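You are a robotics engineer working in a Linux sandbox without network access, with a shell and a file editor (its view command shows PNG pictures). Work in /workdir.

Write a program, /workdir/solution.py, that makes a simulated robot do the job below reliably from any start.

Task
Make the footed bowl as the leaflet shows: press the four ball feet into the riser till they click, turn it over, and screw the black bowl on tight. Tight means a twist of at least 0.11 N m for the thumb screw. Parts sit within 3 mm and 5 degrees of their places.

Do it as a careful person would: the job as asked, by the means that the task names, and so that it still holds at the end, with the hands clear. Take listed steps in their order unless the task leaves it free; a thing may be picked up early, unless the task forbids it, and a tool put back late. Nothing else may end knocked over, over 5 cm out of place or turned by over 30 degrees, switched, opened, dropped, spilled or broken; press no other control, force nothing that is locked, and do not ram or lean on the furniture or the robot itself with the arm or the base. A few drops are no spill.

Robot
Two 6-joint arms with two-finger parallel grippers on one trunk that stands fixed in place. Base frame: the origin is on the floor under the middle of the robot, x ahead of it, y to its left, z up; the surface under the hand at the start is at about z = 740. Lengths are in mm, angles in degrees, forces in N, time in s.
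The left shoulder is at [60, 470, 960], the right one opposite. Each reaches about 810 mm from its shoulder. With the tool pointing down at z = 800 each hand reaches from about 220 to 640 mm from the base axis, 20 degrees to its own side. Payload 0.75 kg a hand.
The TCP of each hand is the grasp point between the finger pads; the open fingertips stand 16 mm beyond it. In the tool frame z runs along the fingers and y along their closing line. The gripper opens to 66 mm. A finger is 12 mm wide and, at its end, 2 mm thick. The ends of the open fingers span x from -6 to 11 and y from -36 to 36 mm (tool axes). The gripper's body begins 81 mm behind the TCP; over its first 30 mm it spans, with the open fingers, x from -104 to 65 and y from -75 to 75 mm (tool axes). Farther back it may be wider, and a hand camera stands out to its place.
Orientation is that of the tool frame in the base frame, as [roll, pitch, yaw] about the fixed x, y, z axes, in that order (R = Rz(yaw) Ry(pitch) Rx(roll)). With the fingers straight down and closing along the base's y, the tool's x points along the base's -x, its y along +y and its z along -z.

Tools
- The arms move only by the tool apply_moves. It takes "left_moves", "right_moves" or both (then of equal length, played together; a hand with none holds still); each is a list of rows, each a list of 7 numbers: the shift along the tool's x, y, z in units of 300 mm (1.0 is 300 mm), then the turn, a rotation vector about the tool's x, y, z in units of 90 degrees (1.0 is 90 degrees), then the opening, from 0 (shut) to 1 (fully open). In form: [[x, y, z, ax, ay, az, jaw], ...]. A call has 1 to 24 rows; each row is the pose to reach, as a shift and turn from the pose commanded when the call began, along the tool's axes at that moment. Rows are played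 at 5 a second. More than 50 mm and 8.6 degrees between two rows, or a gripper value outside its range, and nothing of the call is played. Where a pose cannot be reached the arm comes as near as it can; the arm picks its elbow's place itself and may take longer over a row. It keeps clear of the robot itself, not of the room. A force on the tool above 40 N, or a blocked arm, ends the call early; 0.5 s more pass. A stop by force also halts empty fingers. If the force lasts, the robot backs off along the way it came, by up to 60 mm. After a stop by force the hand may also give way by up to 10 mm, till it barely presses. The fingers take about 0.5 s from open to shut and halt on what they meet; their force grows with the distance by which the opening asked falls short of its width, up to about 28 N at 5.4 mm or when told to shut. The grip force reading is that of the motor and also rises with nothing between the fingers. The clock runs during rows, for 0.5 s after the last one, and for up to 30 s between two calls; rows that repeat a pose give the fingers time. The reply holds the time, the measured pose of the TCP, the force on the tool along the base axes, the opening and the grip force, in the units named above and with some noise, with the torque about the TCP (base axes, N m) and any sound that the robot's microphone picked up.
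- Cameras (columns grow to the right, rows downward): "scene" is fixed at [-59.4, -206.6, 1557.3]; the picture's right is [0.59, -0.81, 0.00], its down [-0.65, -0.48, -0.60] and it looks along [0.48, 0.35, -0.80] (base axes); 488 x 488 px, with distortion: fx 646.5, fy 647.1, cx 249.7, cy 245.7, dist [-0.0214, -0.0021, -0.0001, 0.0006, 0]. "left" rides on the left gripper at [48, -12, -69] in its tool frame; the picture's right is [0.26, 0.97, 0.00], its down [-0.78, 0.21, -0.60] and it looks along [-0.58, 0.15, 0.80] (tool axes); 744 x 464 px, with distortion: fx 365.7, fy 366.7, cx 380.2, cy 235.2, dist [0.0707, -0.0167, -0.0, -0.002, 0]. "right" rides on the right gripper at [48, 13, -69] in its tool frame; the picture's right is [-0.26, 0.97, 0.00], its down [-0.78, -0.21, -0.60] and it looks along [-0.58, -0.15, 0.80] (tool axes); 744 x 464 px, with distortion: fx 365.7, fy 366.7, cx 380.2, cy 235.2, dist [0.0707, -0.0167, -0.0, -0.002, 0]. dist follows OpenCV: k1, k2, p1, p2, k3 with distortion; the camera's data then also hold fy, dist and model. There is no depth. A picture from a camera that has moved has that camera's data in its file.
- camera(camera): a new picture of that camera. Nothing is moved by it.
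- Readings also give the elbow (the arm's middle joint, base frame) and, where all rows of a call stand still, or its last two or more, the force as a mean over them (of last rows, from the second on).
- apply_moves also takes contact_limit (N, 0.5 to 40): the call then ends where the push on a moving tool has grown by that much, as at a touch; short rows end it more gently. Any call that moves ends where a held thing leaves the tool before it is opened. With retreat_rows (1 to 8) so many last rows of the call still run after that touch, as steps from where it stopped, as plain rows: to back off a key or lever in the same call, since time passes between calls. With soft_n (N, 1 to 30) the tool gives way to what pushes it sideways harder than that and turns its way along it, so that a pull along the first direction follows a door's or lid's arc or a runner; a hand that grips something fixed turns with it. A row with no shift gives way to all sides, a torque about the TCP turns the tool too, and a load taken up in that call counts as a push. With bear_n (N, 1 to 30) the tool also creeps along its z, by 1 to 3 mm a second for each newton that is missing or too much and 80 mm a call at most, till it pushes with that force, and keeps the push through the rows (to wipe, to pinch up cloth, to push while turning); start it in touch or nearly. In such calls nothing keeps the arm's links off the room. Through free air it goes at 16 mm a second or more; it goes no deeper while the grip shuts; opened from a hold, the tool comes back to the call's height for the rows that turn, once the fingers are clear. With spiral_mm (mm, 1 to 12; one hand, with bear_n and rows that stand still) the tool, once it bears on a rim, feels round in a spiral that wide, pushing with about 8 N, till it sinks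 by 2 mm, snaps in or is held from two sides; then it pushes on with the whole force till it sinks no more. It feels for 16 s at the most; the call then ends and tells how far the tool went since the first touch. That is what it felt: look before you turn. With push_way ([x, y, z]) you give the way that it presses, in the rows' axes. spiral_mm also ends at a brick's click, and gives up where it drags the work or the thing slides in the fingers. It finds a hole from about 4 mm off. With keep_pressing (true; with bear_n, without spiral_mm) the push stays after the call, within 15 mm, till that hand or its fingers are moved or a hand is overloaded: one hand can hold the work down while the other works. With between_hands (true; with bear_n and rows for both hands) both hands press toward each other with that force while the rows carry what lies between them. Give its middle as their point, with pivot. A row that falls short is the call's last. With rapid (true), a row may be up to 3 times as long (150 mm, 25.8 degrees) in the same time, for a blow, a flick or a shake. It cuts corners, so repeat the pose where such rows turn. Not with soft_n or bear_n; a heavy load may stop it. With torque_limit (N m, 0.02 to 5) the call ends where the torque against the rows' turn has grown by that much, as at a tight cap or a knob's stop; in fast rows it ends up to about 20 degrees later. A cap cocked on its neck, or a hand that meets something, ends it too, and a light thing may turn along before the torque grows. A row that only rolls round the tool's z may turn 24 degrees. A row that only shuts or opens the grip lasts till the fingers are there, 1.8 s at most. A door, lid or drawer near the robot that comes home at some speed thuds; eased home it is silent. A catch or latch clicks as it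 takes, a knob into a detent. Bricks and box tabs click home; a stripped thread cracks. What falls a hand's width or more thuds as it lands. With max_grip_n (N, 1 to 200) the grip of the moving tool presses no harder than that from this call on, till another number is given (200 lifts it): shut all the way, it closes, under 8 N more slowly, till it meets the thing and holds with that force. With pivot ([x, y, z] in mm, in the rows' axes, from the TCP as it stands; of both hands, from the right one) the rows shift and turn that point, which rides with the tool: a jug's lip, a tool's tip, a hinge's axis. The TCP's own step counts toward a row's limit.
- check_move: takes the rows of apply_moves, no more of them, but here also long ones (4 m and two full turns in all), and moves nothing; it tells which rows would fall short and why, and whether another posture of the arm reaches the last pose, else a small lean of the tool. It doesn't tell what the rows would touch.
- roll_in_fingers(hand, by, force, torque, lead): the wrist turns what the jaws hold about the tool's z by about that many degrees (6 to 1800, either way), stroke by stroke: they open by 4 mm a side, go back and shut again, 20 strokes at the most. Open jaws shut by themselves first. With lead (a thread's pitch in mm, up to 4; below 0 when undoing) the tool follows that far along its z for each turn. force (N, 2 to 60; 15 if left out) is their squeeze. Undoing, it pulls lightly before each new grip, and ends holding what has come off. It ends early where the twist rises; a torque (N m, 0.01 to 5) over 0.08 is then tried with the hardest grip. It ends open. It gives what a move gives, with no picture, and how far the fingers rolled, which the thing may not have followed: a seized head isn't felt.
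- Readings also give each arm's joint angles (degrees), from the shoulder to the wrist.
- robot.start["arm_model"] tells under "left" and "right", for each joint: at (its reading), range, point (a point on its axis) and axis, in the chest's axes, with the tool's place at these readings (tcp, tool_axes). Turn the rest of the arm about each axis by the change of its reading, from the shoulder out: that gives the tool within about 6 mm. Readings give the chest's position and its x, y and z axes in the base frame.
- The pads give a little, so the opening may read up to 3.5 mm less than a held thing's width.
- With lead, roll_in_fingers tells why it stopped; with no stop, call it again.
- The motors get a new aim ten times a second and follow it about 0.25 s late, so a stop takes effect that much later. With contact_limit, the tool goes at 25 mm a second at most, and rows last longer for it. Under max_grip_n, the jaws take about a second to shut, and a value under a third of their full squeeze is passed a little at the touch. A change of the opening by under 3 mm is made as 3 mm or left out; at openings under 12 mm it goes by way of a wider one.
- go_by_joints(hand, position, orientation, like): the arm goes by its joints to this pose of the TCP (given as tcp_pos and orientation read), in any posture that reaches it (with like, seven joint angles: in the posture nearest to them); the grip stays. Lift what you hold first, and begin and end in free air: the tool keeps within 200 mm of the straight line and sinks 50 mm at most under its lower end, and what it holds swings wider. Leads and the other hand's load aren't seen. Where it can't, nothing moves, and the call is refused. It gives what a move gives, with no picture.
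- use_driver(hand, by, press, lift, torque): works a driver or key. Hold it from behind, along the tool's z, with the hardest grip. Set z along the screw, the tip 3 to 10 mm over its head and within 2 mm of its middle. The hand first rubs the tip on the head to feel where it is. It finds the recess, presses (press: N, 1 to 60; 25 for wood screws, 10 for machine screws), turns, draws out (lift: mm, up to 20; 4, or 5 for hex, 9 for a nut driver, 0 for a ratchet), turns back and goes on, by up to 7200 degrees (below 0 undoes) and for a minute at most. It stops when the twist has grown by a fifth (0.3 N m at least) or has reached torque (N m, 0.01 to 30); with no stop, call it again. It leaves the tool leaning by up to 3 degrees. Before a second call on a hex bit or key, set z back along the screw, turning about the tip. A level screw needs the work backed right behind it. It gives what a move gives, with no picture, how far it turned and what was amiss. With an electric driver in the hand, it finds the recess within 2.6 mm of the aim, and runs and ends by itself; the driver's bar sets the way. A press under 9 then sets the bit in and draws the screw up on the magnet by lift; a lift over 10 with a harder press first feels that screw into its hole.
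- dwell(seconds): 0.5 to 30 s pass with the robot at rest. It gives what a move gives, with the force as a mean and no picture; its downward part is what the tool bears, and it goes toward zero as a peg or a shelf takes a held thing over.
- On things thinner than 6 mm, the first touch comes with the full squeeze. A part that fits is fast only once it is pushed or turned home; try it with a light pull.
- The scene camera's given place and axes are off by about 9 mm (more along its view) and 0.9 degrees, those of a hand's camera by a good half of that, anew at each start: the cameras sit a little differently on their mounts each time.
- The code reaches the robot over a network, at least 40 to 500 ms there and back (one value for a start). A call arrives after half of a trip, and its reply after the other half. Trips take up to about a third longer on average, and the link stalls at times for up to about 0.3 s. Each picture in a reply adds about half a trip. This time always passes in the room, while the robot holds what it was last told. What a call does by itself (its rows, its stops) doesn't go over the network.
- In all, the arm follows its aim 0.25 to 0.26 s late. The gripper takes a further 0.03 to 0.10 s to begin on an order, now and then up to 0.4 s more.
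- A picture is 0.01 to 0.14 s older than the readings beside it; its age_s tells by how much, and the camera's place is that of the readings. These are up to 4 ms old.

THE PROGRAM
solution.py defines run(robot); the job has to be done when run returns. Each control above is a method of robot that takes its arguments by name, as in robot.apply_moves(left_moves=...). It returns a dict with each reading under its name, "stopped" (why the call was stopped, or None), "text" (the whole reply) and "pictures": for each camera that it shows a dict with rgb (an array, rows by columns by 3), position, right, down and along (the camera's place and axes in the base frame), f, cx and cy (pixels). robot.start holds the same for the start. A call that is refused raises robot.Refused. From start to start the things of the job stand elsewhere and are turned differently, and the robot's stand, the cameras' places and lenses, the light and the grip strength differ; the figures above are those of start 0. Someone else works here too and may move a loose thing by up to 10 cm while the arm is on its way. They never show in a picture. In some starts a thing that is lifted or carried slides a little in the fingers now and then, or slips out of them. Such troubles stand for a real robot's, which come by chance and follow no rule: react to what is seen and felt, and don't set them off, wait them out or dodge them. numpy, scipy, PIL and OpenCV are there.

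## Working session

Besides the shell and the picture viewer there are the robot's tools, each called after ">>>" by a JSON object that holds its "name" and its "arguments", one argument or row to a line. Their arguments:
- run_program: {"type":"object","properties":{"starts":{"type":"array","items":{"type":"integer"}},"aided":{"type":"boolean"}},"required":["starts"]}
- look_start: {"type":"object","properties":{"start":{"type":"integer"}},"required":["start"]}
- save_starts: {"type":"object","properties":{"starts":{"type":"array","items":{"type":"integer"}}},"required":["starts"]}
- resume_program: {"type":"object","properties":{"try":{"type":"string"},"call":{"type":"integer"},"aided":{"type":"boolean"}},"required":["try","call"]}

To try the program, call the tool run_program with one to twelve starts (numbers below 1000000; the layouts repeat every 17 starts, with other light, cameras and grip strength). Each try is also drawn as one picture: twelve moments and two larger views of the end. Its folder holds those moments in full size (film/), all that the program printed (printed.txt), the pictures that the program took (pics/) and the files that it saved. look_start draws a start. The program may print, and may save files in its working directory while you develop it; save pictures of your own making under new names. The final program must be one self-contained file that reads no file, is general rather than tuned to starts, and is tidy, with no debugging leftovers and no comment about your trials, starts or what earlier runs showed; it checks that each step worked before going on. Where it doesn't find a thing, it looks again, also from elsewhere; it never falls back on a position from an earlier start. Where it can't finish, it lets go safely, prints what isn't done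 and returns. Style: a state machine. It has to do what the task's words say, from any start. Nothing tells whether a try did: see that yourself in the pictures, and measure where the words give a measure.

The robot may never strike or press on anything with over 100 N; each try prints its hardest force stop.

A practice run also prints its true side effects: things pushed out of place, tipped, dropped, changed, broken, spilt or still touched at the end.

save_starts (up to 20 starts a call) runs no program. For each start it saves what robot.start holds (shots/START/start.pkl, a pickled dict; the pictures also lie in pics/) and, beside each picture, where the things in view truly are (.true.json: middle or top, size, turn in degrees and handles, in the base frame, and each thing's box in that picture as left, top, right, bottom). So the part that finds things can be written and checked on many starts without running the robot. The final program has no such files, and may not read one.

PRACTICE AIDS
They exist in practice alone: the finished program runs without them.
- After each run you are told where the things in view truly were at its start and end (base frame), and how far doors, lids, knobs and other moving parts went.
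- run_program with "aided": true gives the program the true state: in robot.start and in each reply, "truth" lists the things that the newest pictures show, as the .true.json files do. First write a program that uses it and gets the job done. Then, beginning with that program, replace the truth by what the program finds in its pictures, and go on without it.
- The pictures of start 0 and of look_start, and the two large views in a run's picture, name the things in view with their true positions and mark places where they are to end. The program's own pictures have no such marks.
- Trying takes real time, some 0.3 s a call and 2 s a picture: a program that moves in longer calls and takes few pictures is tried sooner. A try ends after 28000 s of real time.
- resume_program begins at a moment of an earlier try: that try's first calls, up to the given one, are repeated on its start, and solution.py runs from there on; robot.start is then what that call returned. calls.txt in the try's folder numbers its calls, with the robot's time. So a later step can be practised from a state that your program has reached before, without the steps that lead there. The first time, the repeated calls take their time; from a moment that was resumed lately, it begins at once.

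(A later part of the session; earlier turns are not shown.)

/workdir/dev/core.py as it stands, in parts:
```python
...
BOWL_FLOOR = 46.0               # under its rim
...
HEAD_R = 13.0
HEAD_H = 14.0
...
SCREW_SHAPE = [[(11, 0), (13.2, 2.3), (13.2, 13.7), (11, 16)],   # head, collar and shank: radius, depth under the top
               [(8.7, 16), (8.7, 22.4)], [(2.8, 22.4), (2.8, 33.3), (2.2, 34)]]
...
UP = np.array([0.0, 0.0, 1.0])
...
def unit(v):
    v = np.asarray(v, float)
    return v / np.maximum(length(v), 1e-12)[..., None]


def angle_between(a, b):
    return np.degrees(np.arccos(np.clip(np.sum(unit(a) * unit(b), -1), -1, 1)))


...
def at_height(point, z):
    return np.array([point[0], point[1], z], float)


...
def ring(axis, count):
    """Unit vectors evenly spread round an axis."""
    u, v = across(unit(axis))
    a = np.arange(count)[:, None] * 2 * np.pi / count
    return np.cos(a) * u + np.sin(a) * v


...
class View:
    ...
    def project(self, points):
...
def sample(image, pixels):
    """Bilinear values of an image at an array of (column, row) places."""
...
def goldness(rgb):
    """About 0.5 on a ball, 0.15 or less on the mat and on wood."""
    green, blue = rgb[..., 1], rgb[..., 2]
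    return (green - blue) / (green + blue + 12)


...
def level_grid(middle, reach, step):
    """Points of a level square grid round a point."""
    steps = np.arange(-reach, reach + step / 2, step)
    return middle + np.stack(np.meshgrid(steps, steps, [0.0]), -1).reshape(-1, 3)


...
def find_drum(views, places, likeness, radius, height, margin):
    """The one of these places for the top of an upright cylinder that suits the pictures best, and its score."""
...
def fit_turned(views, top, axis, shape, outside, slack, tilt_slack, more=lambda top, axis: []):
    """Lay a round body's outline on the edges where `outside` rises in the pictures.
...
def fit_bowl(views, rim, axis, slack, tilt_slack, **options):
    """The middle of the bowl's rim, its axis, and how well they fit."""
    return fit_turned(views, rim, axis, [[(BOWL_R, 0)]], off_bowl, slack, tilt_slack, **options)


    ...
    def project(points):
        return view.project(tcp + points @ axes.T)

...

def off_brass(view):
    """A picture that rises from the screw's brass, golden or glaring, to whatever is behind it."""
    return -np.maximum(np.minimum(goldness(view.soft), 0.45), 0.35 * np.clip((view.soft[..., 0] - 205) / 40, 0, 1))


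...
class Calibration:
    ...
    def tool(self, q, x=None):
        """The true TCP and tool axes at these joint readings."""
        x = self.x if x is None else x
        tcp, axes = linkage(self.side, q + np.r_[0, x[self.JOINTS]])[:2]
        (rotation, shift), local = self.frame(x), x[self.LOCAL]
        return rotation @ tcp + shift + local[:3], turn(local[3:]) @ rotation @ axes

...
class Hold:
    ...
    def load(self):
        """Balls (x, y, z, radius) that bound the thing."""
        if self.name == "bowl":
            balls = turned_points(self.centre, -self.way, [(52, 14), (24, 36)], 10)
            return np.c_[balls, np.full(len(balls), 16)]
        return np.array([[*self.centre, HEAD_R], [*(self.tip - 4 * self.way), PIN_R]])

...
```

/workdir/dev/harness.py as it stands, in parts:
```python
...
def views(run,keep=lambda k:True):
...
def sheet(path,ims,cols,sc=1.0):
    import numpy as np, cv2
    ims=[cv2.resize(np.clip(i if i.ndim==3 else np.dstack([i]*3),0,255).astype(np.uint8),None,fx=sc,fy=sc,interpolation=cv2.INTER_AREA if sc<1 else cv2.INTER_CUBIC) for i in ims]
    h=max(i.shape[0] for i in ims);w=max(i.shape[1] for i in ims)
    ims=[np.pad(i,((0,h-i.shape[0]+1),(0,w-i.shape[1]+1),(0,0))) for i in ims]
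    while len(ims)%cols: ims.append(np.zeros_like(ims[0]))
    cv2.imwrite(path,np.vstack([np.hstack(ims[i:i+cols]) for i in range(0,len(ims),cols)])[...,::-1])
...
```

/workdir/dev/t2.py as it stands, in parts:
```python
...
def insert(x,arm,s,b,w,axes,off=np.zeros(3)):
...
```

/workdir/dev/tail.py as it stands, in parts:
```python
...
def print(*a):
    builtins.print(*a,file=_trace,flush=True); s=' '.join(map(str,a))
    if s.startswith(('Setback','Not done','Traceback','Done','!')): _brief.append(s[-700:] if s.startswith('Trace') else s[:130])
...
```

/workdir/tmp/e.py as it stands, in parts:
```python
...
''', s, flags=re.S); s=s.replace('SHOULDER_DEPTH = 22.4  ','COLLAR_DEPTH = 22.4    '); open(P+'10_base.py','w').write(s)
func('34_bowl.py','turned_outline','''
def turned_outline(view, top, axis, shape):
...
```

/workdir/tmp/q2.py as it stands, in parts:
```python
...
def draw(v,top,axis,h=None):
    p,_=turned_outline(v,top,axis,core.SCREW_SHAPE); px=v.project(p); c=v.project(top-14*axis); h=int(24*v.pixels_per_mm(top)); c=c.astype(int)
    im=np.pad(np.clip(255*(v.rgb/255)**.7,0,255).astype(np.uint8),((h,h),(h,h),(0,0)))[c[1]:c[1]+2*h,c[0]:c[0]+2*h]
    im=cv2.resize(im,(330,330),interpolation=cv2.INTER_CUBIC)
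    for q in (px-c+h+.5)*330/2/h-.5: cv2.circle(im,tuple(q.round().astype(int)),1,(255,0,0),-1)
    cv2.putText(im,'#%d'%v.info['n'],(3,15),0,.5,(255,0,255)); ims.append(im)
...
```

```bash
cd /workdir; sed -n 761,1004p parts/60_job.py; cat dev/ed.py dev/build.py
```

```text
            raise Setback("the bowl is not on the riser")
        if not self.screw_in and angle_between(axis, UP) > 2.6 + 0.3 * self.retakes:
            self.retakes += 1
            return State.TAKE_BOWL
        self.note_riser(at_height(rim, STANDING_TOP))
        return State.TIGHTEN if self.screw_in else State.TAKE_SCREW

    # ---- the screw

    def screw_reach(self, hold):
        return best_reach(self.room, hold.arm, at_height(self.riser, SCREW_SET - SCREW_H), hold.tip, hold.upright(15),
                          rise=60, margin=20, opening=36, skip=["riser", "bowl"])

    @staticmethod
    def sight_head(arm, top, slack, height_slack):
        """The middle of the top of the upright screw's head."""
        top, _, share = fit_head(arm.look(), top, UP, np.array([slack, slack, height_slack]), 0.1)
        print("   head", top, share * 100)  #dev
        if share < 0.35:
            raise Setback("the screw is not where it was")
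        return top

    def take_screw(self):
        """Draw the thumb screw out of its holder by its head."""
        if "screw" not in self.room.things:
            raise Setback("the screw was not seen")
        top, best = self.room.things["screw"][0], None
        for arm in (self.left, self.right):
            for lean in (24, 32):
                hold = Hold(arm, "screw", HEAD_GRIP, -UP @ tool_axes(0, lean))
                choices = [(tool_axes(heading, lean), lean / 16) for heading in range(0, 360, 15)]
                reach = best_reach(self.room, arm, top - HEAD_H / 2 * UP, HEAD_GRIP, choices, rise=35, back=20,
                                   opening=44, skip=["screw"])
                onward = reach and self.screw_reach(hold)
                if onward and (not best or reach.cost + onward.cost < best[0]):
                    best = reach.cost + onward.cost, reach, hold
        if best is None:
            raise Setback("the screw stands where no hand can take it")
        _, reach, hold = best
        arm = hold.arm
        print("screw", arm.side, "cost %.1f" % best[0], hold.way)  #dev
        arm.opening = 44
        self.travel(arm, reach.standoff, opening=44)
        for height, slack in ((16, 10.0), (0, 4.0)):
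            top = self.sight_head(arm, top, slack, 0.3)
            self.close_in(arm, reach.axes, HEAD_GRIP, top + (height - HEAD_H / 2) * UP)
        self.grasp(hold, 21, 27.5)
        del self.room.things["screw"]
        arm.shift(16 * UP, 4)
        arm.shift(35 * UP)
        return State.SET_SCREW

    def measure_screw(self, view):
        """See how the screw sits in the hand."""
        held = self.held
        tcp, axes = view.tool
        top, axis, share = fit_head(view, tcp + axes @ (held.centre - HEAD_H / 2 * held.way), -axes @ held.way, 3.0, 3.0)
        if share > 0.4:
            held.centre, held.way = (top - HEAD_H / 2 * axis - tcp) @ axes, -axis @ axes
        print("   in hand", held.centre, held.way * 57.3, held.tip, share * 100)  #dev

    def set_screw(self):
        """Put the screw through the bowl's floor and stand it in the riser's thread."""
        held = self.held
        arm, reach = held.arm, self.screw_reach(held)
        if reach is None:
            raise Setback("the screw cannot be brought to the bowl")
        self.travel(arm, reach.standoff, 25.0)
        view = arm.look()
        rim, _, share = fit_bowl([view], at_height(self.riser, BOWL_ON_RISER), UP, np.array([8.0, 8.0, 0.5]), 0.3)
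        print("   rim", rim, share * 100)  #dev
        if share < 0.4:
            raise Setback("the bowl is not where it was")
        mouth, axes = at_height(rim, BOWL_ON_RISER - BOWL_FLOOR), reach.axes
        self.measure_screw(view)
        for attempt in range(5):
            for height, slack in ((26, 5.0), (15, 2.5)):
                axes = swing(axes @ held.way, -UP) @ axes
                arm.glide(mouth + height * UP - axes @ held.tip, axes, 8)
                view = arm.look()
                self.measure_screw(view)
                seen = find_bowl_hole(view, mouth, UP, slack)
                print("   hole", seen)  #dev
                mouth = mouth if seen is None else seen
            tip = Feeler(arm, axes, held.tip)
            if tip.feel_in(mouth + 1.2 * (attempt > 1) * level(120.0 * attempt), 3.0):
                break
            arm.shift(10 * UP, 6)
        else:
            raise Setback("the bowl's hole was not found")
        for step in range(6):
            tip.circle(mouth + self.insert_offset - 5 * UP, step)
            print("      ", tip.place() - mouth)  #dev
        tip.aim(at_height(mouth + self.insert_offset, tip.place()[2]))
        self.probe(arm, "set", ("thumb screw", "black bowl", "round riser"), held.tip)  #dev
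        self.held, self.screw_in = None, True
        arm.grip(40, 3)
        arm.shift(70 * UP)
        return State.TIGHTEN

    def over_screw(self, top):
        """Bring a hand straight over the screw with its wrist wound back; gives the arm and its own friction."""
        options = [(strain(q * [1, 1, 1, 1, 1, 0]) + abs(q[5] + 157 * HANDED[arm.side]) / 5 + (arm is self.right), arm, q)
                   for arm in (self.left, self.right) for heading in range(0, 360, 5)
                   if arm.cal.postures(top - 12 * UP, tool_axes(heading))
                   for q in arm.cal.postures(top + 50 * UP, tool_axes(heading)) if abs(q[3]) < 90]
        if not options:
            raise Setback("no hand reaches straight over the screw")
        _, arm, q = min(options, key=lambda o: o[0])
        arm.opening = 44
        self.travel(arm, q, opening=44)
        return arm, np.mean([arm.twist(5.5, rest=1) for _ in range(4)])

    @staticmethod
    def stroke(arm, idle):
        """Turn the held head on by a stroke, or till it is tight; gives the angle and the last twist."""
        turned, twists = 0.0, [0.0] * 3
        while turned < STROKE and np.mean(twists[-3:]) < TIGHT_TWIST:
            by = min(15.0 if twists[-1] > 0.1 else 45.0, STROKE - turned)
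            twists.append(arm.twist(by, rest=1) - idle)
            turned += by
        print("   stroke", turned, "idle %.3f" % idle, *("%.2f" % t for t in twists[3:]), arm.reading("wrist_force"), arm.width)  #dev
        return turned, np.mean(twists[-3:])

    def tighten(self):
        """Turn the screw stroke by stroke, pressing down so that the riser does not turn along."""
        top = at_height(self.riser, SCREW_SET - SCREW_TRAVEL / 2)
        arm, idle = self.over_screw(top)
        axes = tool_axes(bearing(-arm.pose()[1][:, 0]))
        top = self.sight_head(arm, top, 7.0, 2.0)
        self.close_in(arm, axes, TWIST_GRIP, top + 13 * UP)
        push, heights = 15.0, []
        while not self.tight:
            top = self.sight_head(arm, top, 4.0, 1.0)
            heights.append(top[2])
            if len(heights) > 16:
                raise Setback("the screw does not go in")
            self.close_in(arm, axes, TWIST_GRIP, top - HEAD_H / 2 * UP)
            arm.shut_on("screw", 21, 27.5)
            if len(heights) % 4 == 0 and heights[-4] - heights[-1] < 0.8 and top[2] > SCREW_SET - 2:
                head = Feeler(arm, axes, TWIST_GRIP)
                for step in range(10):
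                    head.circle(top - HEAD_H / 2 * UP, step)
            for share in (0.5, 1.0):
                arm.step(arm.goal, share * push, TWIST_GRIP)
            turned, twist = self.stroke(arm, idle)
            self.probe(arm, "turned", ("thumb screw", "round riser"), TWIST_GRIP)  #dev
            arm.step(arm.goal)
            arm.grip(40, 2)
            self.tight = twist >= (TIGHT_TWIST if push < 25 else 0.13)
            if not self.tight:
                push = min(push + 5 * (twist > 0.08), 25.0)
                for _ in range(2):
                    arm.twist(-turned / 2)
        arm.shift(70 * UP)
        self.note_riser(at_height(top, STANDING_TOP))
        self.note_bowl(at_height(top, BOWL_ON_RISER))
        return State.FINISH

    def finish(self):
        """See that the bowl stands level with the screw in it, and take the hands away."""
        rim, axis = self.sight_bowl()
        if not self.screw_in or angle_between(axis, UP) > 5:
            self.tight = False
            raise Setback("the bowl is not screwed on")
        self.park(self.left)
        self.park(self.right)
        return State.DONE

    # ---- setbacks

    def withdraw(self, arm):
        """Take a hand up out of the work, with what it still holds."""
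        if arm.astray:
            arm.resync()
        held = self.held if self.held and self.held.arm is arm else None
        if held and held.name == "riser" and arm.width > held.width / 2:
            arm.shift(min(MAT_Z + 92 - arm.where(BALL_GRIP)[2], 0) * UP, 6)
        if held and (arm.width < held.width / 2 or held.name == "riser"):
            self.held = held = None
        tcp, axes = arm.pose()
        if tcp[2] < BOWL_ON_RISER + 20:
            if not held:
                arm.grip(max(arm.opening, min(arm.width + 12, FULL_OPEN)), 3)
            arm.back_off(55, [UP, -axes[:, 2]] if held or self.bowl_on else [unit(UP - axes[:, 2]), UP, -axes[:, 2]])

    def put_down(self):
        """Lay a held foot on the mat; put anything else back where it was taken from."""
        held = self.held
        if held.name == "foot":
            self.lay_foot()
            return
        arm = held.arm
        tcp, axes = arm.cal.tool(held.home)
        self.travel(arm, (line_path(arm, held.home, (tcp + 60 * UP, axes)) or [held.home])[-1], 15.0)
        self.close_in(arm, axes, np.zeros(3), tcp + 15 * UP)
        arm.glide(tcp, axes, 4)
        self.let_go(held.width + 18)

    def recover(self):
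        """Get the hands clear, put down what they hold, and look afresh."""
        for arm in (self.left, self.right):
            self.withdraw(arm)
        if self.held:
            self.put_down()
        return State.SURVEY

    def give_up(self):
        for step in (self.recover, lambda: self.park(self.left), lambda: self.park(self.right)):
            self.attempt(step)
        steps = {"the four feet pressed into the riser": len(self.clicked) >= 4 or self.turned,
                 "the riser turned over": self.turned, "the bowl set on the riser": self.bowl_on,
                 "the screw tightened": self.tight}
        print("Not done: " + (", ".join(step for step, done in steps.items() if not done) or "the last check"))

    def attempt(self, step):
        """What a step returns, or None after a setback."""
        try:
            return step()
        except (Setback, self.robot.Refused, ValueError, cv2.error) as trouble:
            if not isinstance(trouble, Setback): print(traceback.format_exc())  #dev
            print("Setback in %s: %s" % (step.__name__, trouble))
            self.setbacks += 1
            return None

    def run(self):
        state = State.SURVEY
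        furthest = 0
        for _ in range(200):
            self.entering(state)  #dev
            state = self.attempt(getattr(self, state.name.lower())) or State.RECOVER
            if state is State.DONE:
                print("Done: the footed bowl is made.")
                return
            progress = len(self.clicked) + self.turned + self.bowl_on + self.screw_in
            if progress > furthest:
                furthest, self.setbacks = progress, 0
            if self.setbacks >= 8:
                break
        self.give_up()


def run(robot):
    Job(robot).run()
P='/workdir/parts/'
def sub(f,a,b):
    s=open(P+f).read(); assert s.count(a)==1,(f,a[:60],s.count(a)); open(P+f,'w').write(s.replace(a,b))
def func(f,name,new):
    """replace a function or method by name (new='' deletes)"""
    import re
    L=open(P+f).read().split('\n'); idx=[i for i,l in enumerate(L) if re.match(r'\s*def %s\('%name,l)]; assert len(idx)==1,(f,name,idx)
    i=idx[0]; ind=len(L[i])-len(L[i].lstrip()); j=i+1
    while j<len(L) and (not L[j].strip() or len(L[j])-len(L[j].lstrip())>ind): j+=1
    while not L[j-1].strip(): j-=1
    if not new:
        while j<len(L) and not L[j].strip(): j+=1
    L[i:j]=new.strip('\n').split('\n') if new else []
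    open(P+f,'w').write('\n'.join(L))
import glob,sys,re
src=''.join(open(f).read() for f in sorted(glob.glob('/workdir/parts/*.py'))).rstrip()+'\n'
open('/workdir/dev/core.py','w').write(src)
if len(sys.argv)>1:
    if sys.argv[1]=='final':
        src=''.join(l for l in src.splitlines(True) if not l.rstrip().endswith('#dev'))
    else:
        src+='\n\n'+open('/workdir/dev/tail.py').read()+'\n'+'\n'.join(sys.argv[2:])+'\n'
    open('/workdir/solution.py','w').write(src)
```

```bash
cd /workdir; cat dev/tail.py; cat dev/harness.py; cat dev/show.py; cat dev/tr.sh; cat tmp/q2.py; ls; ls tries | tail -20
```

```text
import sys; sys.path.insert(0,'/workdir/dev')
from harness import Logged, snap, unsnap
import traceback, time, builtins
np.set_printoptions(precision=1,suppress=True,linewidth=200)
RESUME=None; STOP=None; _trace=open('trace.txt','w'); _brief=[]
def print(*a):
    builtins.print(*a,file=_trace,flush=True); s=' '.join(map(str,a))
    if s.startswith(('Setback','Not done','Traceback','Done','!')): _brief.append(s[-700:] if s.startswith('Trace') else s[:130])
_look=Arm.look
def look(arm):
    v=_look(arm); w=copy.copy(v); w.rgb=v.rgb.astype(np.uint8); del w.soft, w.light
    f=sys._getframe(1); tag=f.f_code.co_name+'<'+f.f_back.f_code.co_name
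    arm.robot.note('view',dict(tag=tag,side=arm.side,v=w.__dict__,truth=arm.robot.truth,width=arm.width,n=arm.robot.n,frame=arm.cal.frame(arm.cal.x),fits=(arm.cal.grid_fits,arm.cal.finger_fits))); return v
Arm.look=look
class Halt(Exception): pass
def entering(job,state):
    n=job.robot.n; print('--',state.name,'#%d'%n,'t%.0f'%job.robot.t); snap('%03d_%s.state'%(n,state.name),job,globals())
    if state.name==STOP: raise Halt
def probe(job,arm,tag,names=('round riser',),point=None):
    if job.robot.start.get('truth') is None: return
    arm.look(); p,R=arm.pose()
    print('   .',tag,'#%d'%job.robot.n,p+R@(BALL_GRIP if point is None else point),'F',arm.reading('wrist_force'),'w',arm.width,[(t['centre'],t['tilt'],t['yaw']) for t in job.robot.truth if t['name'] in names])
Job.entering=entering; Job.probe=probe
def run(robot):
    robot=Logged(robot)
    if RESUME:
        job=unsnap('/workdir/runs/'+RESUME+'.state',globals(),robot); robot.n=int(RESUME.split('/')[1].split('_')[0])
        fresh=Job.__new__(Job)
        first=State[RESUME.split('/')[1].split('_',1)[1]]
        def once(): del job.survey; return first
        if 'EXPERIMENT' not in globals(): job.survey=once
        Job.entering=lambda j,s: None if 'survey' in j.__dict__ else entering(j,s)
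    else: job=Job(robot)
    try: EXPERIMENT(job) if 'EXPERIMENT' in globals() else job.run()
    except Halt: pass
    except Exception: print(traceback.format_exc())
    builtins.print('\n'.join(_brief[-6:]))
import pickle, time
class Logged:
    """wraps the robot, logs every call"""
    def __init__(s,robot):
        s._r=robot; s.start=robot.start; s.Refused=robot.Refused; s.f=open('log.pkl','wb'); s.n=0; s.truth=robot.start.get('truth'); s.t=0
        pickle.dump(('start',{},robot.start),s.f)
    def note(s,kind,obj): pickle.dump(('note:'+kind,obj,None),s.f); s.f.flush()
    def __getattr__(s,name):
        f=getattr(s._r,name)
        def g(**k):
            s.n+=1
            try: r=f(**k)
            except s.Refused as e:
                pickle.dump((name,k,{'refused':str(e)}),s.f); print('REFUSED',name,e); raise
            if r.get('truth'): s.truth=r['truth']
            s.t=r.get('time',s.t)
            pickle.dump((name,k,{a:b for a,b in r.items() if a!='pictures'}),s.f); s.f.flush(); return r
        return g
    def thing(s,n): return [t for t in s.truth if t['name']==n]
def load(run):
    with open(f'/workdir/runs/{run}/log.pkl','rb') as f:
        while True:
            try: yield pickle.load(f)
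            except (EOFError,pickle.UnpicklingError): return
def views(run,keep=lambda k:True):
    import numpy as np, cv2, core, functools
    class V(core.View):
        rgb=functools.cached_property(lambda v:v.raw.astype(np.float32))
        soft=functools.cached_property(lambda v:cv2.GaussianBlur(v.rgb,(0,0),1.0))
        light=functools.cached_property(lambda v:cv2.GaussianBlur(255*(v.rgb/255)**2.2,(0,0),1.0))
    out=[]
    for name,k,r in load(run):
        if name=='note:view' and keep(k):
            v=V.__new__(V); d=k.pop('v'); v.raw=d.pop('rgb'); v.__dict__.update(d)
            v.tag=k['tag']; v.side=k['side']; v.truth=k['truth']; v.info=k; out.append(v)
    return out
def sheet(path,ims,cols,sc=1.0):
    import numpy as np, cv2
    ims=[cv2.resize(np.clip(i if i.ndim==3 else np.dstack([i]*3),0,255).astype(np.uint8),None,fx=sc,fy=sc,interpolation=cv2.INTER_AREA if sc<1 else cv2.INTER_CUBIC) for i in ims]
    h=max(i.shape[0] for i in ims);w=max(i.shape[1] for i in ims)
    ims=[np.pad(i,((0,h-i.shape[0]+1),(0,w-i.shape[1]+1),(0,0))) for i in ims]
    while len(ims)%cols: ims.append(np.zeros_like(ims[0]))
    cv2.imwrite(path,np.vstack([np.hstack(ims[i:i+cols]) for i in range(0,len(ims),cols)])[...,::-1])
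def snap(path,obj,G):
    class P(pickle.Pickler):
        def persistent_id(s,o):
            if isinstance(o,Logged): return ('robot',)
            if isinstance(o,type) and G.get(o.__name__) is o and o.__module__ in('<run_path>','core'): return ('class',o.__name__)
    with open(path,'wb') as f: P(f).dump(obj)
def unsnap(path,G,robot):
    class U(pickle.Unpickler):
        def persistent_load(s,p): return robot if p[0]=='robot' else G[p[1]]
    with open(path,'rb') as f: return U(f).load()
def joint_log(run,side='left',aimed=None):
    """per apply_moves: n, q, command, torque, reply"""
    import numpy as np, core
    from core import Arm, linkage, joints_at, jacobian, turn
    L=list(load(run)); st=L[0][2]
    class R: start=st
    rd=dict(st); a=Arm(R,side,rd); c=a.aimed if aimed is None else aimed; n=0; out=[]
    for name,k,r in L[1:]:
        if name.startswith('note'): continue
        n+=1
        if name!='apply_moves' or side+'_moves' not in k or 'refused' in r: continue
        p,Rm=linkage(side,c)[:2]
        for row in k[side+'_moves']:
            c=joints_at(side,p+Rm@np.array(row[:3])*300,Rm@turn(np.array(row[3:6])*90),c)
        rd.update(r); q=a.q; J=jacobian(side,q)
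        F=np.array(r.get(side+'_mean force',r[side+'_wrist_force'])); M=np.array(r[side+'_moment'])
        tau=np.degrees(J[:3].T@np.array(r[side+'_wrist_force']))/1000+J[3:].T@M
        out.append(dict(n=n,q=q,c=c,tau=tau,sag=a.sag(q),F=F,r=r,k=k))
    return out
def scatter(X,Y,W=None,title='',size=300,line=False):
    import numpy as np, cv2
    X=np.array(X,float);Y=np.array(Y,float); im=np.full((size,size,3),255,np.uint8)
    f=lambda v,A:(v-A.min())/max(np.ptp(A),1e-9)*(size-50)+35
    for A,h in ((X,0),(Y,1)):
        st=10**np.floor(np.log10(max(np.ptp(A),1e-9))); st*=0.2 if np.ptp(A)/st<1.6 else 0.5 if np.ptp(A)/st<4 else 1
        for t in np.arange(np.ceil(A.min()/st),np.floor(A.max()/st)+1)*st:
            p=int(f(t,A))
            if h: cv2.line(im,(30,size-p),(size,size-p),(220,)*3); cv2.putText(im,'%g'%round(t,4),(0,size-p),0,.35,(0,0,0))
            else: cv2.line(im,(p,0),(p,size-25),(220,)*3); cv2.putText(im,'%g'%round(t,4),(p-8,size-10),0,.35,(0,0,0))
    P=[(int(f(x,X)),size-int(f(y,Y))) for x,y in zip(X,Y)]
    for i,p in enumerate(P):
        w=0 if W is None else W[i]; cv2.circle(im,p,2 if line else 3,(int(255*max(w,0)),int(160*(1-abs(w))),int(255*max(-w,0))),-1)
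        if line and i: cv2.line(im,P[i-1],p,(120,)*3)
    cv2.putText(im,title,(40,12),0,.45,(0,0,0)); return im
import sys; sys.path.insert(0,'/workdir/dev')
from harness import *
import cv2, numpy as np
# usage: show.py cols scale run:tagpart:slice ...
cols,sc=int(sys.argv[1]),float(sys.argv[2]); ims=[]
for a in sys.argv[3:]:
    run,tag,*sl=a.split(':'); vs=views(run,lambda k:tag in k["tag"])
    if sl: vs=vs[slice(*[int(x) if x else None for x in sl])] if len(sl)>1 else [vs[int(x)] for x in sl[0].split(',')]
    for v in vs:
        im=np.ascontiguousarray(v.rgb.astype(np.uint8)); cv2.putText(im,'%s #%d %s'%(run[4:],v.info['n'],v.tag),(5,455),0,.7,(255,0,255),2); ims.append(im)
sheet('/workdir/tmp/a.png',ims,cols,sc)
#!/bin/bash
# usage: tr.sh run [from-pattern] [max lines]
sed -n "/${2:-.}/,\$p" /workdir/runs/$1/trace.txt | grep -vE 'held at|socket \[|   \. |^gold|views|in after|pushed|^       \[' | cut -c1-150 | sed -E 's/([0-9]\.[0-9]{2})[0-9]+/\1/g; s/ +/ /g' | awk '/^-- /{printf "%s ",$2$3; next}{print}' | head -${3:-60}
import sys; sys.path.insert(0,'/workdir/dev')
from harness import *
import numpy as np, core, re, time
from core import *
np.set_printoptions(precision=1,suppress=True,linewidth=220)
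ims=[]
def draw(v,top,axis,h=None):
    p,_=turned_outline(v,top,axis,core.SCREW_SHAPE); px=v.project(p); c=v.project(top-14*axis); h=int(24*v.pixels_per_mm(top)); c=c.astype(int)
    im=np.pad(np.clip(255*(v.rgb/255)**.7,0,255).astype(np.uint8),((h,h),(h,h),(0,0)))[c[1]:c[1]+2*h,c[0]:c[0]+2*h]
    im=cv2.resize(im,(330,330),interpolation=cv2.INTER_CUBIC)
    for q in (px-c+h+.5)*330/2/h-.5: cv2.circle(im,tuple(q.round().astype(int)),1,(255,0,0),-1)
    cv2.putText(im,'#%d'%v.info['n'],(3,15),0,.5,(255,0,255)); ims.append(im)
if __name__=='__main__':
  for ns in ((434,437),(451,454)):
    vs=views('030_start20',lambda k:k['n'] in ns); c=np.array([420,204,805.]); t0=time.time()
    top,ax,sh=fit_screw(vs,[(c+7*level(a),level(a)) for a in np.arange(0,360,30.)],7.0,20.); print(top,ax,sh,time.time()-t0)
    for v in vs: draw(v,top,ax)
  for run,ns in (('030_start20',(391,)),('030_start33',(665,817)),('030_start3',(354,))):
    for v in views(run,lambda k:k['n'] in ns):
        tcp,ax=v.tool; w=ax@rot_y(24)@UP; top,a,sh=fit_screw([v],[(tcp+ax@HEAD_GRIP-7*w,-w)],4.0,6.); print((top-7*a-tcp)@ax,-a@ax*57.3,sh); draw(v,top,a)
  sheet('tmp/a.png',ims,4,1)
dev
parts
pics
runs
shots
solution.py
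start0
tmpls: cannot access 'tries': No such file or directory
```

```bash
cd /workdir; grep -E '^gold|^Setback|^foot|^bowl|lay at|^--.*SURVEY' runs/030_start5/trace.txt | cut -c1-200 | head -50; echo; grep -E '^gold|^Setback|^foot|lay at|^--.*SURVEY' runs/030_start14/trace.txt | cut -c1-200 | head -30; ls shots | head -30
```

```text
-- SURVEY #0 t0
bowl [385. 385. 799.] 0.9878380463907013
gold [333.6 135.9 761.1] [398.7  43.2 780. ] [ 389.  -134.9  752.1] [ 275.9 -156.   752.1] [279.5 389.7 761.1]
bowl moved [385. 385. 799.] [345. 417. 799.] 0.6666666666666666
Setback in take_foot: a foot is not where it was
-- SURVEY #46 t110
bowl [350. 430. 799.] 0.9931318986195105
gold [333.3 134.3 761.1] [ 389.1 -134.9  752.1] [ 275.3 -156.   752.1] [277.3 389.2 761.1] [403.5  37.9 761.1]
foot [333.5 136.3 761.1] tilt 83 heading 117 score 1.9 left fit lean 32 gap 3.0 cost 3.1
   lay at [370.  110.  761.1] cost 0.5 lean 3 tilt 74 heading -124
foot [371.9 111.  761.1] tilt 69 heading -128 score 2.0 left fit lean 30 gap 12.6 cost -0.5
Setback in take_foot: a foot lies where no hand can take it
-- SURVEY #176 t334
bowl [340. 420. 799.] 0.9961416920026144
gold [ 388.8 -135.5  752.1] [ 275.2 -156.4  752.1] [398.8  46.6 780. ] [280.8 387.6 761.1]
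foot [ 275.9 -154.9  752.1] tilt 68 heading -99 score 0.5 right carry lean 12 gap 11.8 cost 0.4
   lay at [370.  110.  761.1] cost 8.6 lean 41 tilt 96 heading 26
foot [376.9 111.4 761.1] tilt 70 heading 28 score 1.9 left fit lean 30 gap 11.2 cost -0.6
foot [ 388.4 -134.   752.1] tilt 81 heading -150 score 0.6 right carry lean 12 gap 9.3 cost 0.6
   lay at [220.   20.  761.1] cost 7.0 lean 15 tilt 84 heading -145
foot [223.7  13.9 761.1] tilt 85 heading -150 score 1.8 left fit lean 32 gap 5.5 cost 1.7
Setback in take_foot: a foot lies where no hand can take it
-- SURVEY #335 t667
bowl [345. 415. 799.] 0.7446681633591652
gold [397.6  46.4 780. ] [277.2 388.9 761.1]
Setback in take_foot: a foot is not where it was
-- SURVEY #364 t732
bowl [350. 430. 799.] 0.9927159680260552
gold [280.3 387.9 780. ] [403.9  37.7 761.1]
foot [396.6  48.7 761.1] tilt 91 heading 123 score 0.2 left carry lean 0 gap 1.6 cost 2.9
Setback in take_foot: a foot is not where it was
-- SURVEY #396 t796
bowl [355. 425. 799.] 0.7455742074935524
gold [278.  387.4 761.1] [408.1  41.9 761.1]
foot [396.7  49.  761.1] tilt 117 heading -119 score 0.2 left carry lean 0 gap 1.6 cost 2.6
Setback in take_foot: a foot is not where it was
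-- SURVEY #432 t872
bowl [350. 420. 799.] 0.6591322308889142
gold [400.3  39.5 780. ] [278.6 392.6 761.1]
Setback in take_foot: a foot is not where it was
-- SURVEY #461 t939
bowl [350. 430. 799.] 0.9927850012426023
gold [278.5 389.8 780. ] [402.5  38.8 761.1]
foot [396.7  48.5 761.1] tilt 80 heading 125 score 0.2 left carry lean 0 gap 1.6 cost 3.0
Setback in take_foot: the fingers missed the foot
-- SURVEY #497 t1009
bowl [345. 415. 799.] 0.8892020947403378
gold [278.9 391.8 761.1] [399.3  44.4 780. ]
Setback in take_foot: a foot is not where it was
-- SURVEY #529 t1080

-- SURVEY #0 t0
gold [458.3  82.8 780. ] [426.6 137.6 761.1] [530.4  22.1 761.1] [301.4 188.9 761.1] [ 518.4 -121.9  752.1]
foot [300.9 187.3 761.1] tilt 83 heading -146 score 2.1 left carry lean 0 gap 10.5 cost 0.0
   lay at [280.  200.  761.1] cost 1.1 lean 1 tilt 84 heading -126
foot [278.8 199.1 761.1] tilt 84 heading -126 score 2.6 left fit lean 36 gap 6.2 cost 0.7
foot [426.  137.  761.1] tilt 86 heading -132 score 2.5 left fit lean 40 gap 8.0 cost 0.2
foot [533.7  23.7 761.1] tilt 82 heading 67 score 2.3 left carry lean 36 gap 7.3 cost 2.8
   lay at [490.  170.  761.1] cost 2.3 lean 32 tilt 84 heading 40
foot [494.2 162.4 761.1] tilt 83 heading 50 score 2.4 left fit lean 34 gap 9.2 cost 0.7
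foot [ 517.6 -119.7  752.1] tilt 64 heading -49 score 0.3 right carry lean 36 gap 4.6 cost 6.9
Setback in lay_foot: no free place for a foot
Setback in recover: no free place for a foot
Setback in recover: no free place for a foot
Setback in recover: no free place for a foot
Setback in recover: no free place for a foot
Setback in recover: no free place for a foot
Setback in recover: no free place for a foot
Setback in recover: no free place for a foot
Setback in recover: no free place for a foot
0
1
10
11
12
13
14
15
16
2
3
4
5
6
7
8
9
```

```bash
cd /workdir; python3 - <<'E'
import json,glob
for s in range(17):
    d={}
    for f in glob.glob(f'shots/{s}/pics/*.true.json'):
        j=json.load(open(f)); 
        for t in (j if isinstance(j,list) else j.get('things',[])):
            d[(t['name'],tuple(round(x) for x in t.get('centre',t.get('middle',[0,0,0]))))]=t
    print(s,' '.join('%s%s'%(n[:7],list(c)) for n,c in sorted(d) if any(k in n for k in('screw','hold','bowl','block','stand'))).replace(', ',','))
print({n for n,c in d})
E
```

```text
0 black b[400,348,771] bowl le[651,68,882] bowl pr[477,66,752] thumb s[439,-125,770]
1 black b[479,467,772] bowl le[720,188,882] bowl pr[547,189,752] thumb s[505,0,770]
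2 black b[487,355,772] bowl pr[567,73,752] thumb s[514,-114,770]
3 black b[479,452,774] bowl le[701,219,882] bowl pr[527,229,752] thumb s[476,42,770]
4 black b[494,419,774] bowl le[736,154,882] bowl pr[562,158,752] thumb s[518,-31,770]
5 black b[424,391,774] bowl le[646,229,882] bowl pr[472,237,752] thumb s[423,49,770]
6 black b[429,403,774] bowl le[655,236,882] bowl pr[481,233,752] thumb s[444,43,770]
7 black b[410,377,774] bowl le[643,159,882] bowl pr[470,174,752] thumb s[413,-11,770]
8 black b[363,347,774] bowl le[687,155,882] bowl pr[513,146,752] thumb s[483,-46,770]
9 black b[444,308,774] bowl le[644,87,882] bowl pr[470,89,752] thumb s[428,-100,770]
10 black b[452,317,774] bowl le[652,140,882] bowl pr[479,153,752] thumb s[425,-34,770]
11 black b[447,355,772] bowl pr[520,78,752] thumb s[478,-112,770]
12 black b[339,330,774] bowl le[651,116,882] bowl pr[478,120,752] thumb s[433,-69,770]
13 black b[372,179,774] bowl le[700,30,882] bowl pr[526,26,752] thumb s[490,-165,770]
14 black b[431,497,774] bowl le[677,266,882] bowl pr[503,268,752] thumb s[461,78,770]
15 black b[427,359,774] bowl le[686,129,882] bowl pr[513,128,752] thumb s[474,-62,770]
16 black b[440,272,774] bowl le[657,43,882] bowl pr[484,38,752] thumb s[450,-153,770]
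{'ball foot', 'round riser', 'bowl leaflet', 'black bowl', 'bowl project board', 'thumb screw'}
```

```bash
cd /workdir; cp -r parts tmp/parts_bak3; cat > tmp/e1.py <<'E'
import sys; sys.path.insert(0,'/workdir/dev')
from ed import *
B='34_bowl.py'
s=open(P+B).read(); s=s[:s.index('def off_brass')]
s+='''# --------------------------------------------------------------------- screw

def brassiness(rgb):
    """About 0.4 on the screw, whether it looks golden or glares."""
    return np.maximum(np.minimum(goldness(rgb), 0.45), 0.35 * np.clip((rgb[..., 0] - 205) / 40, 0, 1))


def fit_screw(views, poses, slack, tilt_slack, parts=3):
    """The middle of the top of the screw's head and its axis, from the best of some guesses at them, or None."""
    fits = [fit_turned(views, top, axis, SCREW_SHAPE[:parts], lambda view: -brassiness(view.soft), slack, tilt_slack)
            for top, axis in poses]
    top, axis, share = max(fits, key=lambda fit: fit[2])
    head = [sample(view.soft, view.project(top - HEAD_H / 2 * axis + 7 * ring(top - view.pos, 16))) for view in views]
    fit_screw.last = share, np.median(brassiness(np.array(head)))  #dev
    return (top, axis) if share > 0.7 and np.median(brassiness(np.array(head))) > 0.2 else None


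def find_head(views, top, slack):
    """Roughly the middle of the top of the upright head, at the height of a guess and within `slack` mm of it."""
    return find_drum(views, level_grid(top, slack, 1.5), brassiness, HEAD_R, HEAD_H, 3)[0]


def find_screw(views, top, floor, slack):
    """The screw's top and axis, or None; it stands with its top near the given one, or lies on the floor there."""
    standing = fit_screw(views, [(find_head(views, top, slack), UP)], 4.0, 3.0, parts=2)
    if standing:
        return standing
    middle = find_head(views, at_height(top, floor + HEAD_R + HEAD_H / 2), slack) - HEAD_H / 2 * UP
    lying = [(middle + HEAD_H / 2 * axis, axis) for axis in ring(UP, 12)]
    return fit_screw(views, lying + [(at_height(middle, floor), -UP)], 7.0, 20.0)
'''
open(P+B,'w').write(s)
E
python3 tmp/e1.py; python3 dev/build.py; cat > tmp/q3.py <<'E'
import sys; sys.path.insert(0,'/workdir/dev')
from harness import *
import numpy as np, core, re, time, os
from core import *
np.set_printoptions(precision=1,suppress=True,linewidth=220)
for run in sorted(os.listdir('runs')):
    if run[:3]<'027': continue
    try: vs=views(run,lambda k:k['tag']=='look_at<sight_bowl')
    except Exception as e: continue
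    for a,b in zip(vs[::2],vs[1::2]):
        if b.info['n']-a.info['n']>8: continue
        rim=a.pos+a.axes@(a.axes.T@(a.tool[1]@unit(np.array([13,0,16.])-a.tool[1].T@(a.pos-a.tool[0]))))*215
        rim,axis,sh=fit_bowl([a,b],rim,UP,14.,15.)
        if rim[2]<820: continue
        t0=time.time(); p=find_screw([a,b],rim-21*axis,rim[2]-BOWL_FLOOR,24.)
        tr=[t for t in (b.truth or []) if t['name']=='thumb screw']
        print(run,a.info['n'],'%.2f'%sh,None if p is None else ((p[0]-rim),'tilt %.0f'%angle_between(p[1],UP)),np.array(fit_screw.last)*100,[(t['centre'][2],t['tilt']) for t in tr],'%.1f'%(time.time()-t0))
E
python3 tmp/q3.py 2>&1 | sed 's/array//g'
```

```text
028_start22 562 0.99 None [65.7  1.5] [(770.0, 180)] 0.9
028_start22 760 1.00 None [94.4 18.1] [(796.0, 180)] 0.9
028_start22 784 0.99 (([ -0.1,  -0.8, -26.6]), 'tilt 6') [79.2 22.7] [(796.0, 180)] 0.1
028_start22 810 1.00 None [91.6 11.8] [(796.0, 180)] 0.8
028_start22 834 0.98 None [90.9 19.1] [(796.0, 180)] 0.8
028_start22 858 0.98 (([ -1.4,   0.3, -25.9]), 'tilt 6') [76.9 29. ] [(796.0, 180)] 0.1
028_start22 882 0.98 (([ -1.1,   0.4, -26.5]), 'tilt 6') [78.4 24.8] [(796.0, 180)] 0.1
028_start22 906 1.00 None [90.8 18.7] [(796.0, 180)] 0.8
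028_start22 930 0.97 (([ -0.7,   0.7, -26.1]), 'tilt 6') [78.3 35. ] [(796.0, 180)] 0.1
028_start22 955 0.99 None [88.1  7.9] [(796.0, 180)] 0.8
028_start22 981 0.98 (([  0.3,   0.8, -26.4]), 'tilt 7') [79.6 28.3] [(796.0, 180)] 0.1
028_start22 1006 1.00 None [90.2  9.7] [(796.0, 180)] 0.9
028_start22 1030 0.97 (([  0.2,  -0. , -26.3]), 'tilt 10') [85. 35.] [(796.0, 180)] 0.1
028_start22 1057 0.98 (([ -0.6,  -0.4, -25.9]), 'tilt 4') [77.5 22.3] [(796.0, 180)] 0.1
028_start22 1081 0.97 (([ -0.2,  -0.8, -26.5]), 'tilt 5') [79.6 25.3] [(796.0, 180)] 0.1
028_start22 1105 0.97 (([ -0.6,  -0.9, -26.3]), 'tilt 10') [79.1 32.3] [(796.0, 180)] 0.1
028_start22 1129 0.97 (([ -0.3,  -0.8, -26.5]), 'tilt 6') [80.7 28. ] [(796.0, 180)] 0.1
028_start28 514 1.00 None [60.8  2. ] [(770.0, 180)] 1.1
028_start28 579 1.00 (([  0.7,   0.6, -21. ]), 'tilt 5') [78.3 35. ] [(802.0, 180)] 0.1
028_start28 606 1.00 (([  0.5,   0.6, -20.7]), 'tilt 6') [80.8 24.7] [(802.0, 180)] 0.1
028_start28 631 1.00 (([  0.4,   0.2, -19.9]), 'tilt 8') [80.1 35. ] [(802.0, 180)] 0.1
028_start28 801 1.00 (([  0.4,   0.3, -26.5]), 'tilt 4') [79.5 25.7] [(796.0, 180)] 0.1
028_start28 828 1.00 (([  0.3,   0.1, -23.3]), 'tilt 3') [100.   22.9] [(796.0, 180)] 0.1
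028_start28 855 1.00 (([  0.5,   0.3, -26.9]), 'tilt 5') [77.1 29. ] [(796.0, 180)] 0.1
028_start28 880 1.00 (([  0.7,   0.2, -26.7]), 'tilt 5') [77.6 28.8] [(796.0, 180)] 0.1
028_start28 907 1.00 (([  0.7,   0.3, -26.9]), 'tilt 5') [77.6 33.6] [(796.0, 180)] 0.1
028_start28 934 1.00 (([  0.7,   0.2, -26.8]), 'tilt 5') [77.6 28.6] [(796.0, 180)] 0.1
028_start28 959 1.00 (([  0.2,   0.1, -23.4]), 'tilt 3') [100.   27.5] [(796.0, 180)] 0.1
028_start33 798 0.95 None [51.6  0.1] [(770.0, 180)] 0.9
028_start33 803 0.88 None [55.6  0. ] [(770.0, 180)] 0.9
028_start33 855 0.92 None [51.7  0.3] [(770.0, 180)] 0.9
028_start33 860 0.97 None [45.4  0. ] [(770.0, 180)] 0.8
028_start33 903 0.89 None [56.6  0.1] [(770.0, 180)] 0.9
028_start33 908 0.98 None [49.4  0. ] [(770.0, 180)] 0.8
028_start33 961 0.92 None [49.3  0.2] [(770.0, 180)] 0.9
028_start33 966 0.93 None [45.8  0. ] [(770.0, 180)] 0.9
028_start33 996 0.83 None [41.7  0.2] [(770.0, 180)] 0.8
028_start33 1001 0.97 None [54.8  0.3] [(770.0, 180)] 0.9
028_start33 1053 0.92 None [49.  0.] [(770.0, 180)] 0.8
028_start33 1058 0.94 None [46.7  0. ] [(770.0, 180)] 0.9
028_start33 1089 0.87 None [45.5  0. ] [(770.0, 180)] 0.8
028_start33 1094 0.99 None [53.8  0.2] [(770.0, 180)] 0.9
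028_start33 1124 0.89 None [54.   0.1] [(770.0, 180)] 1.0
028_start33 1129 0.99 None [47.8  0.1] [(770.0, 180)] 0.8
030_start20 372 0.99 None [15.3  0. ] [(770.0, 180)] 0.8
030_start20 451 1.00 (([-16.8, -15.2, -32.4]), 'tilt 89') [95.  30.2] [(804.0, 90)] 0.9
030_start3 333 0.97 None [64.1  1.5] [(770.0, 180)] 0.9
030_start3 537 0.98 (([ -0.4,   1.9, -38.3]), 'tilt 169') [80.9 35. ] [(796.0, 180)] 1.0
030_start33 646 0.86 None [47.   0.2] [(770.0, 180)] 0.9
030_start33 778 0.86 None [50.7  0.2] [(770.0, 180)] 1.0
030_start33 868 0.86 (([-10.9,  16.6, -27. ]), 'tilt 5') [70.8 45. ] [(801.0, 119)] 0.1
030_start33 899 0.87 (([-10.9,  16.7, -26.4]), 'tilt 4') [73.8 45. ] [(801.0, 119)] 0.1
030_start33 926 0.87 (([-10.9,  16.6, -26.2]), 'tilt 4') [74.3 45. ] [(801.0, 119)] 0.1
030_start33 954 0.86 (([-10.8,  16.7, -27. ]), 'tilt 5') [75. 45.] [(801.0, 119)] 0.1
030_start33 985 0.91 (([-11.2,  16.8, -26.3]), 'tilt 4') [71.7 45. ] [(801.0, 119)] 0.1
030_start33 1012 0.86 (([-11. ,  16.9, -26.5]), 'tilt 3') [70.1 45. ] [(801.0, 119)] 0.1
030_start33 1040 0.88 (([-14.9,  24.4, -27.7]), 'tilt 65') [87.9 45. ] [(801.0, 119)] 0.9
030_start9 655 0.91 None [30.5  0. ] [(770.0, 180)] 0.9
030_start9 855 0.99 (([  0.2,   0.4, -25. ]), 'tilt 6') [77.2 28.5] [(796.0, 180)] 0.1
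```

```bash
cd /workdir; cat > tmp/q4.py <<'E'
import sys; sys.path.insert(0,'/workdir/dev'); sys.path.insert(0,'/workdir/tmp')
from q2 import *
for run,n in (('028_start22',760),('028_start22',955),('028_start28',801),('028_start28',828),('030_start3',537),('030_start33',868)):
    a,b=views(run,lambda k:k['tag']=='look_at<sight_bowl' and n<=k['n']<n+8)[:2]
    rim=a.pos+a.axes@(a.axes.T@(a.tool[1]@unit(np.array([13,0,16.])-a.tool[1].T@(a.pos-a.tool[0]))))*215
    rim,axis,sh=fit_bowl([a,b],rim,UP,14.,15.)
    top,ax,sh=fit_turned([a,b],find_head([a,b],rim-21*axis,24),UP,SCREW_SHAPE[:2],lambda v:-brassiness(v.soft),4.0,3.0); print(top-rim,sh)
    for v in (a,b): draw(v,top,ax)
sheet('tmp/a.png',ims,4,1)
E
python3 tmp/q4.py
```

```text
[ -0.4  -0.8 -26.5] 0.75
[ -0.   -0.5 -21.9] 0.9536423841059603
[  0.4   0.3 -26.5] 0.7948717948717948
[  0.3   0.1 -23.3] 1.0
[ -1.5  -0.1 -25.3] 0.66875
[-10.9  16.6 -27. ] 0.7083333333333334
```

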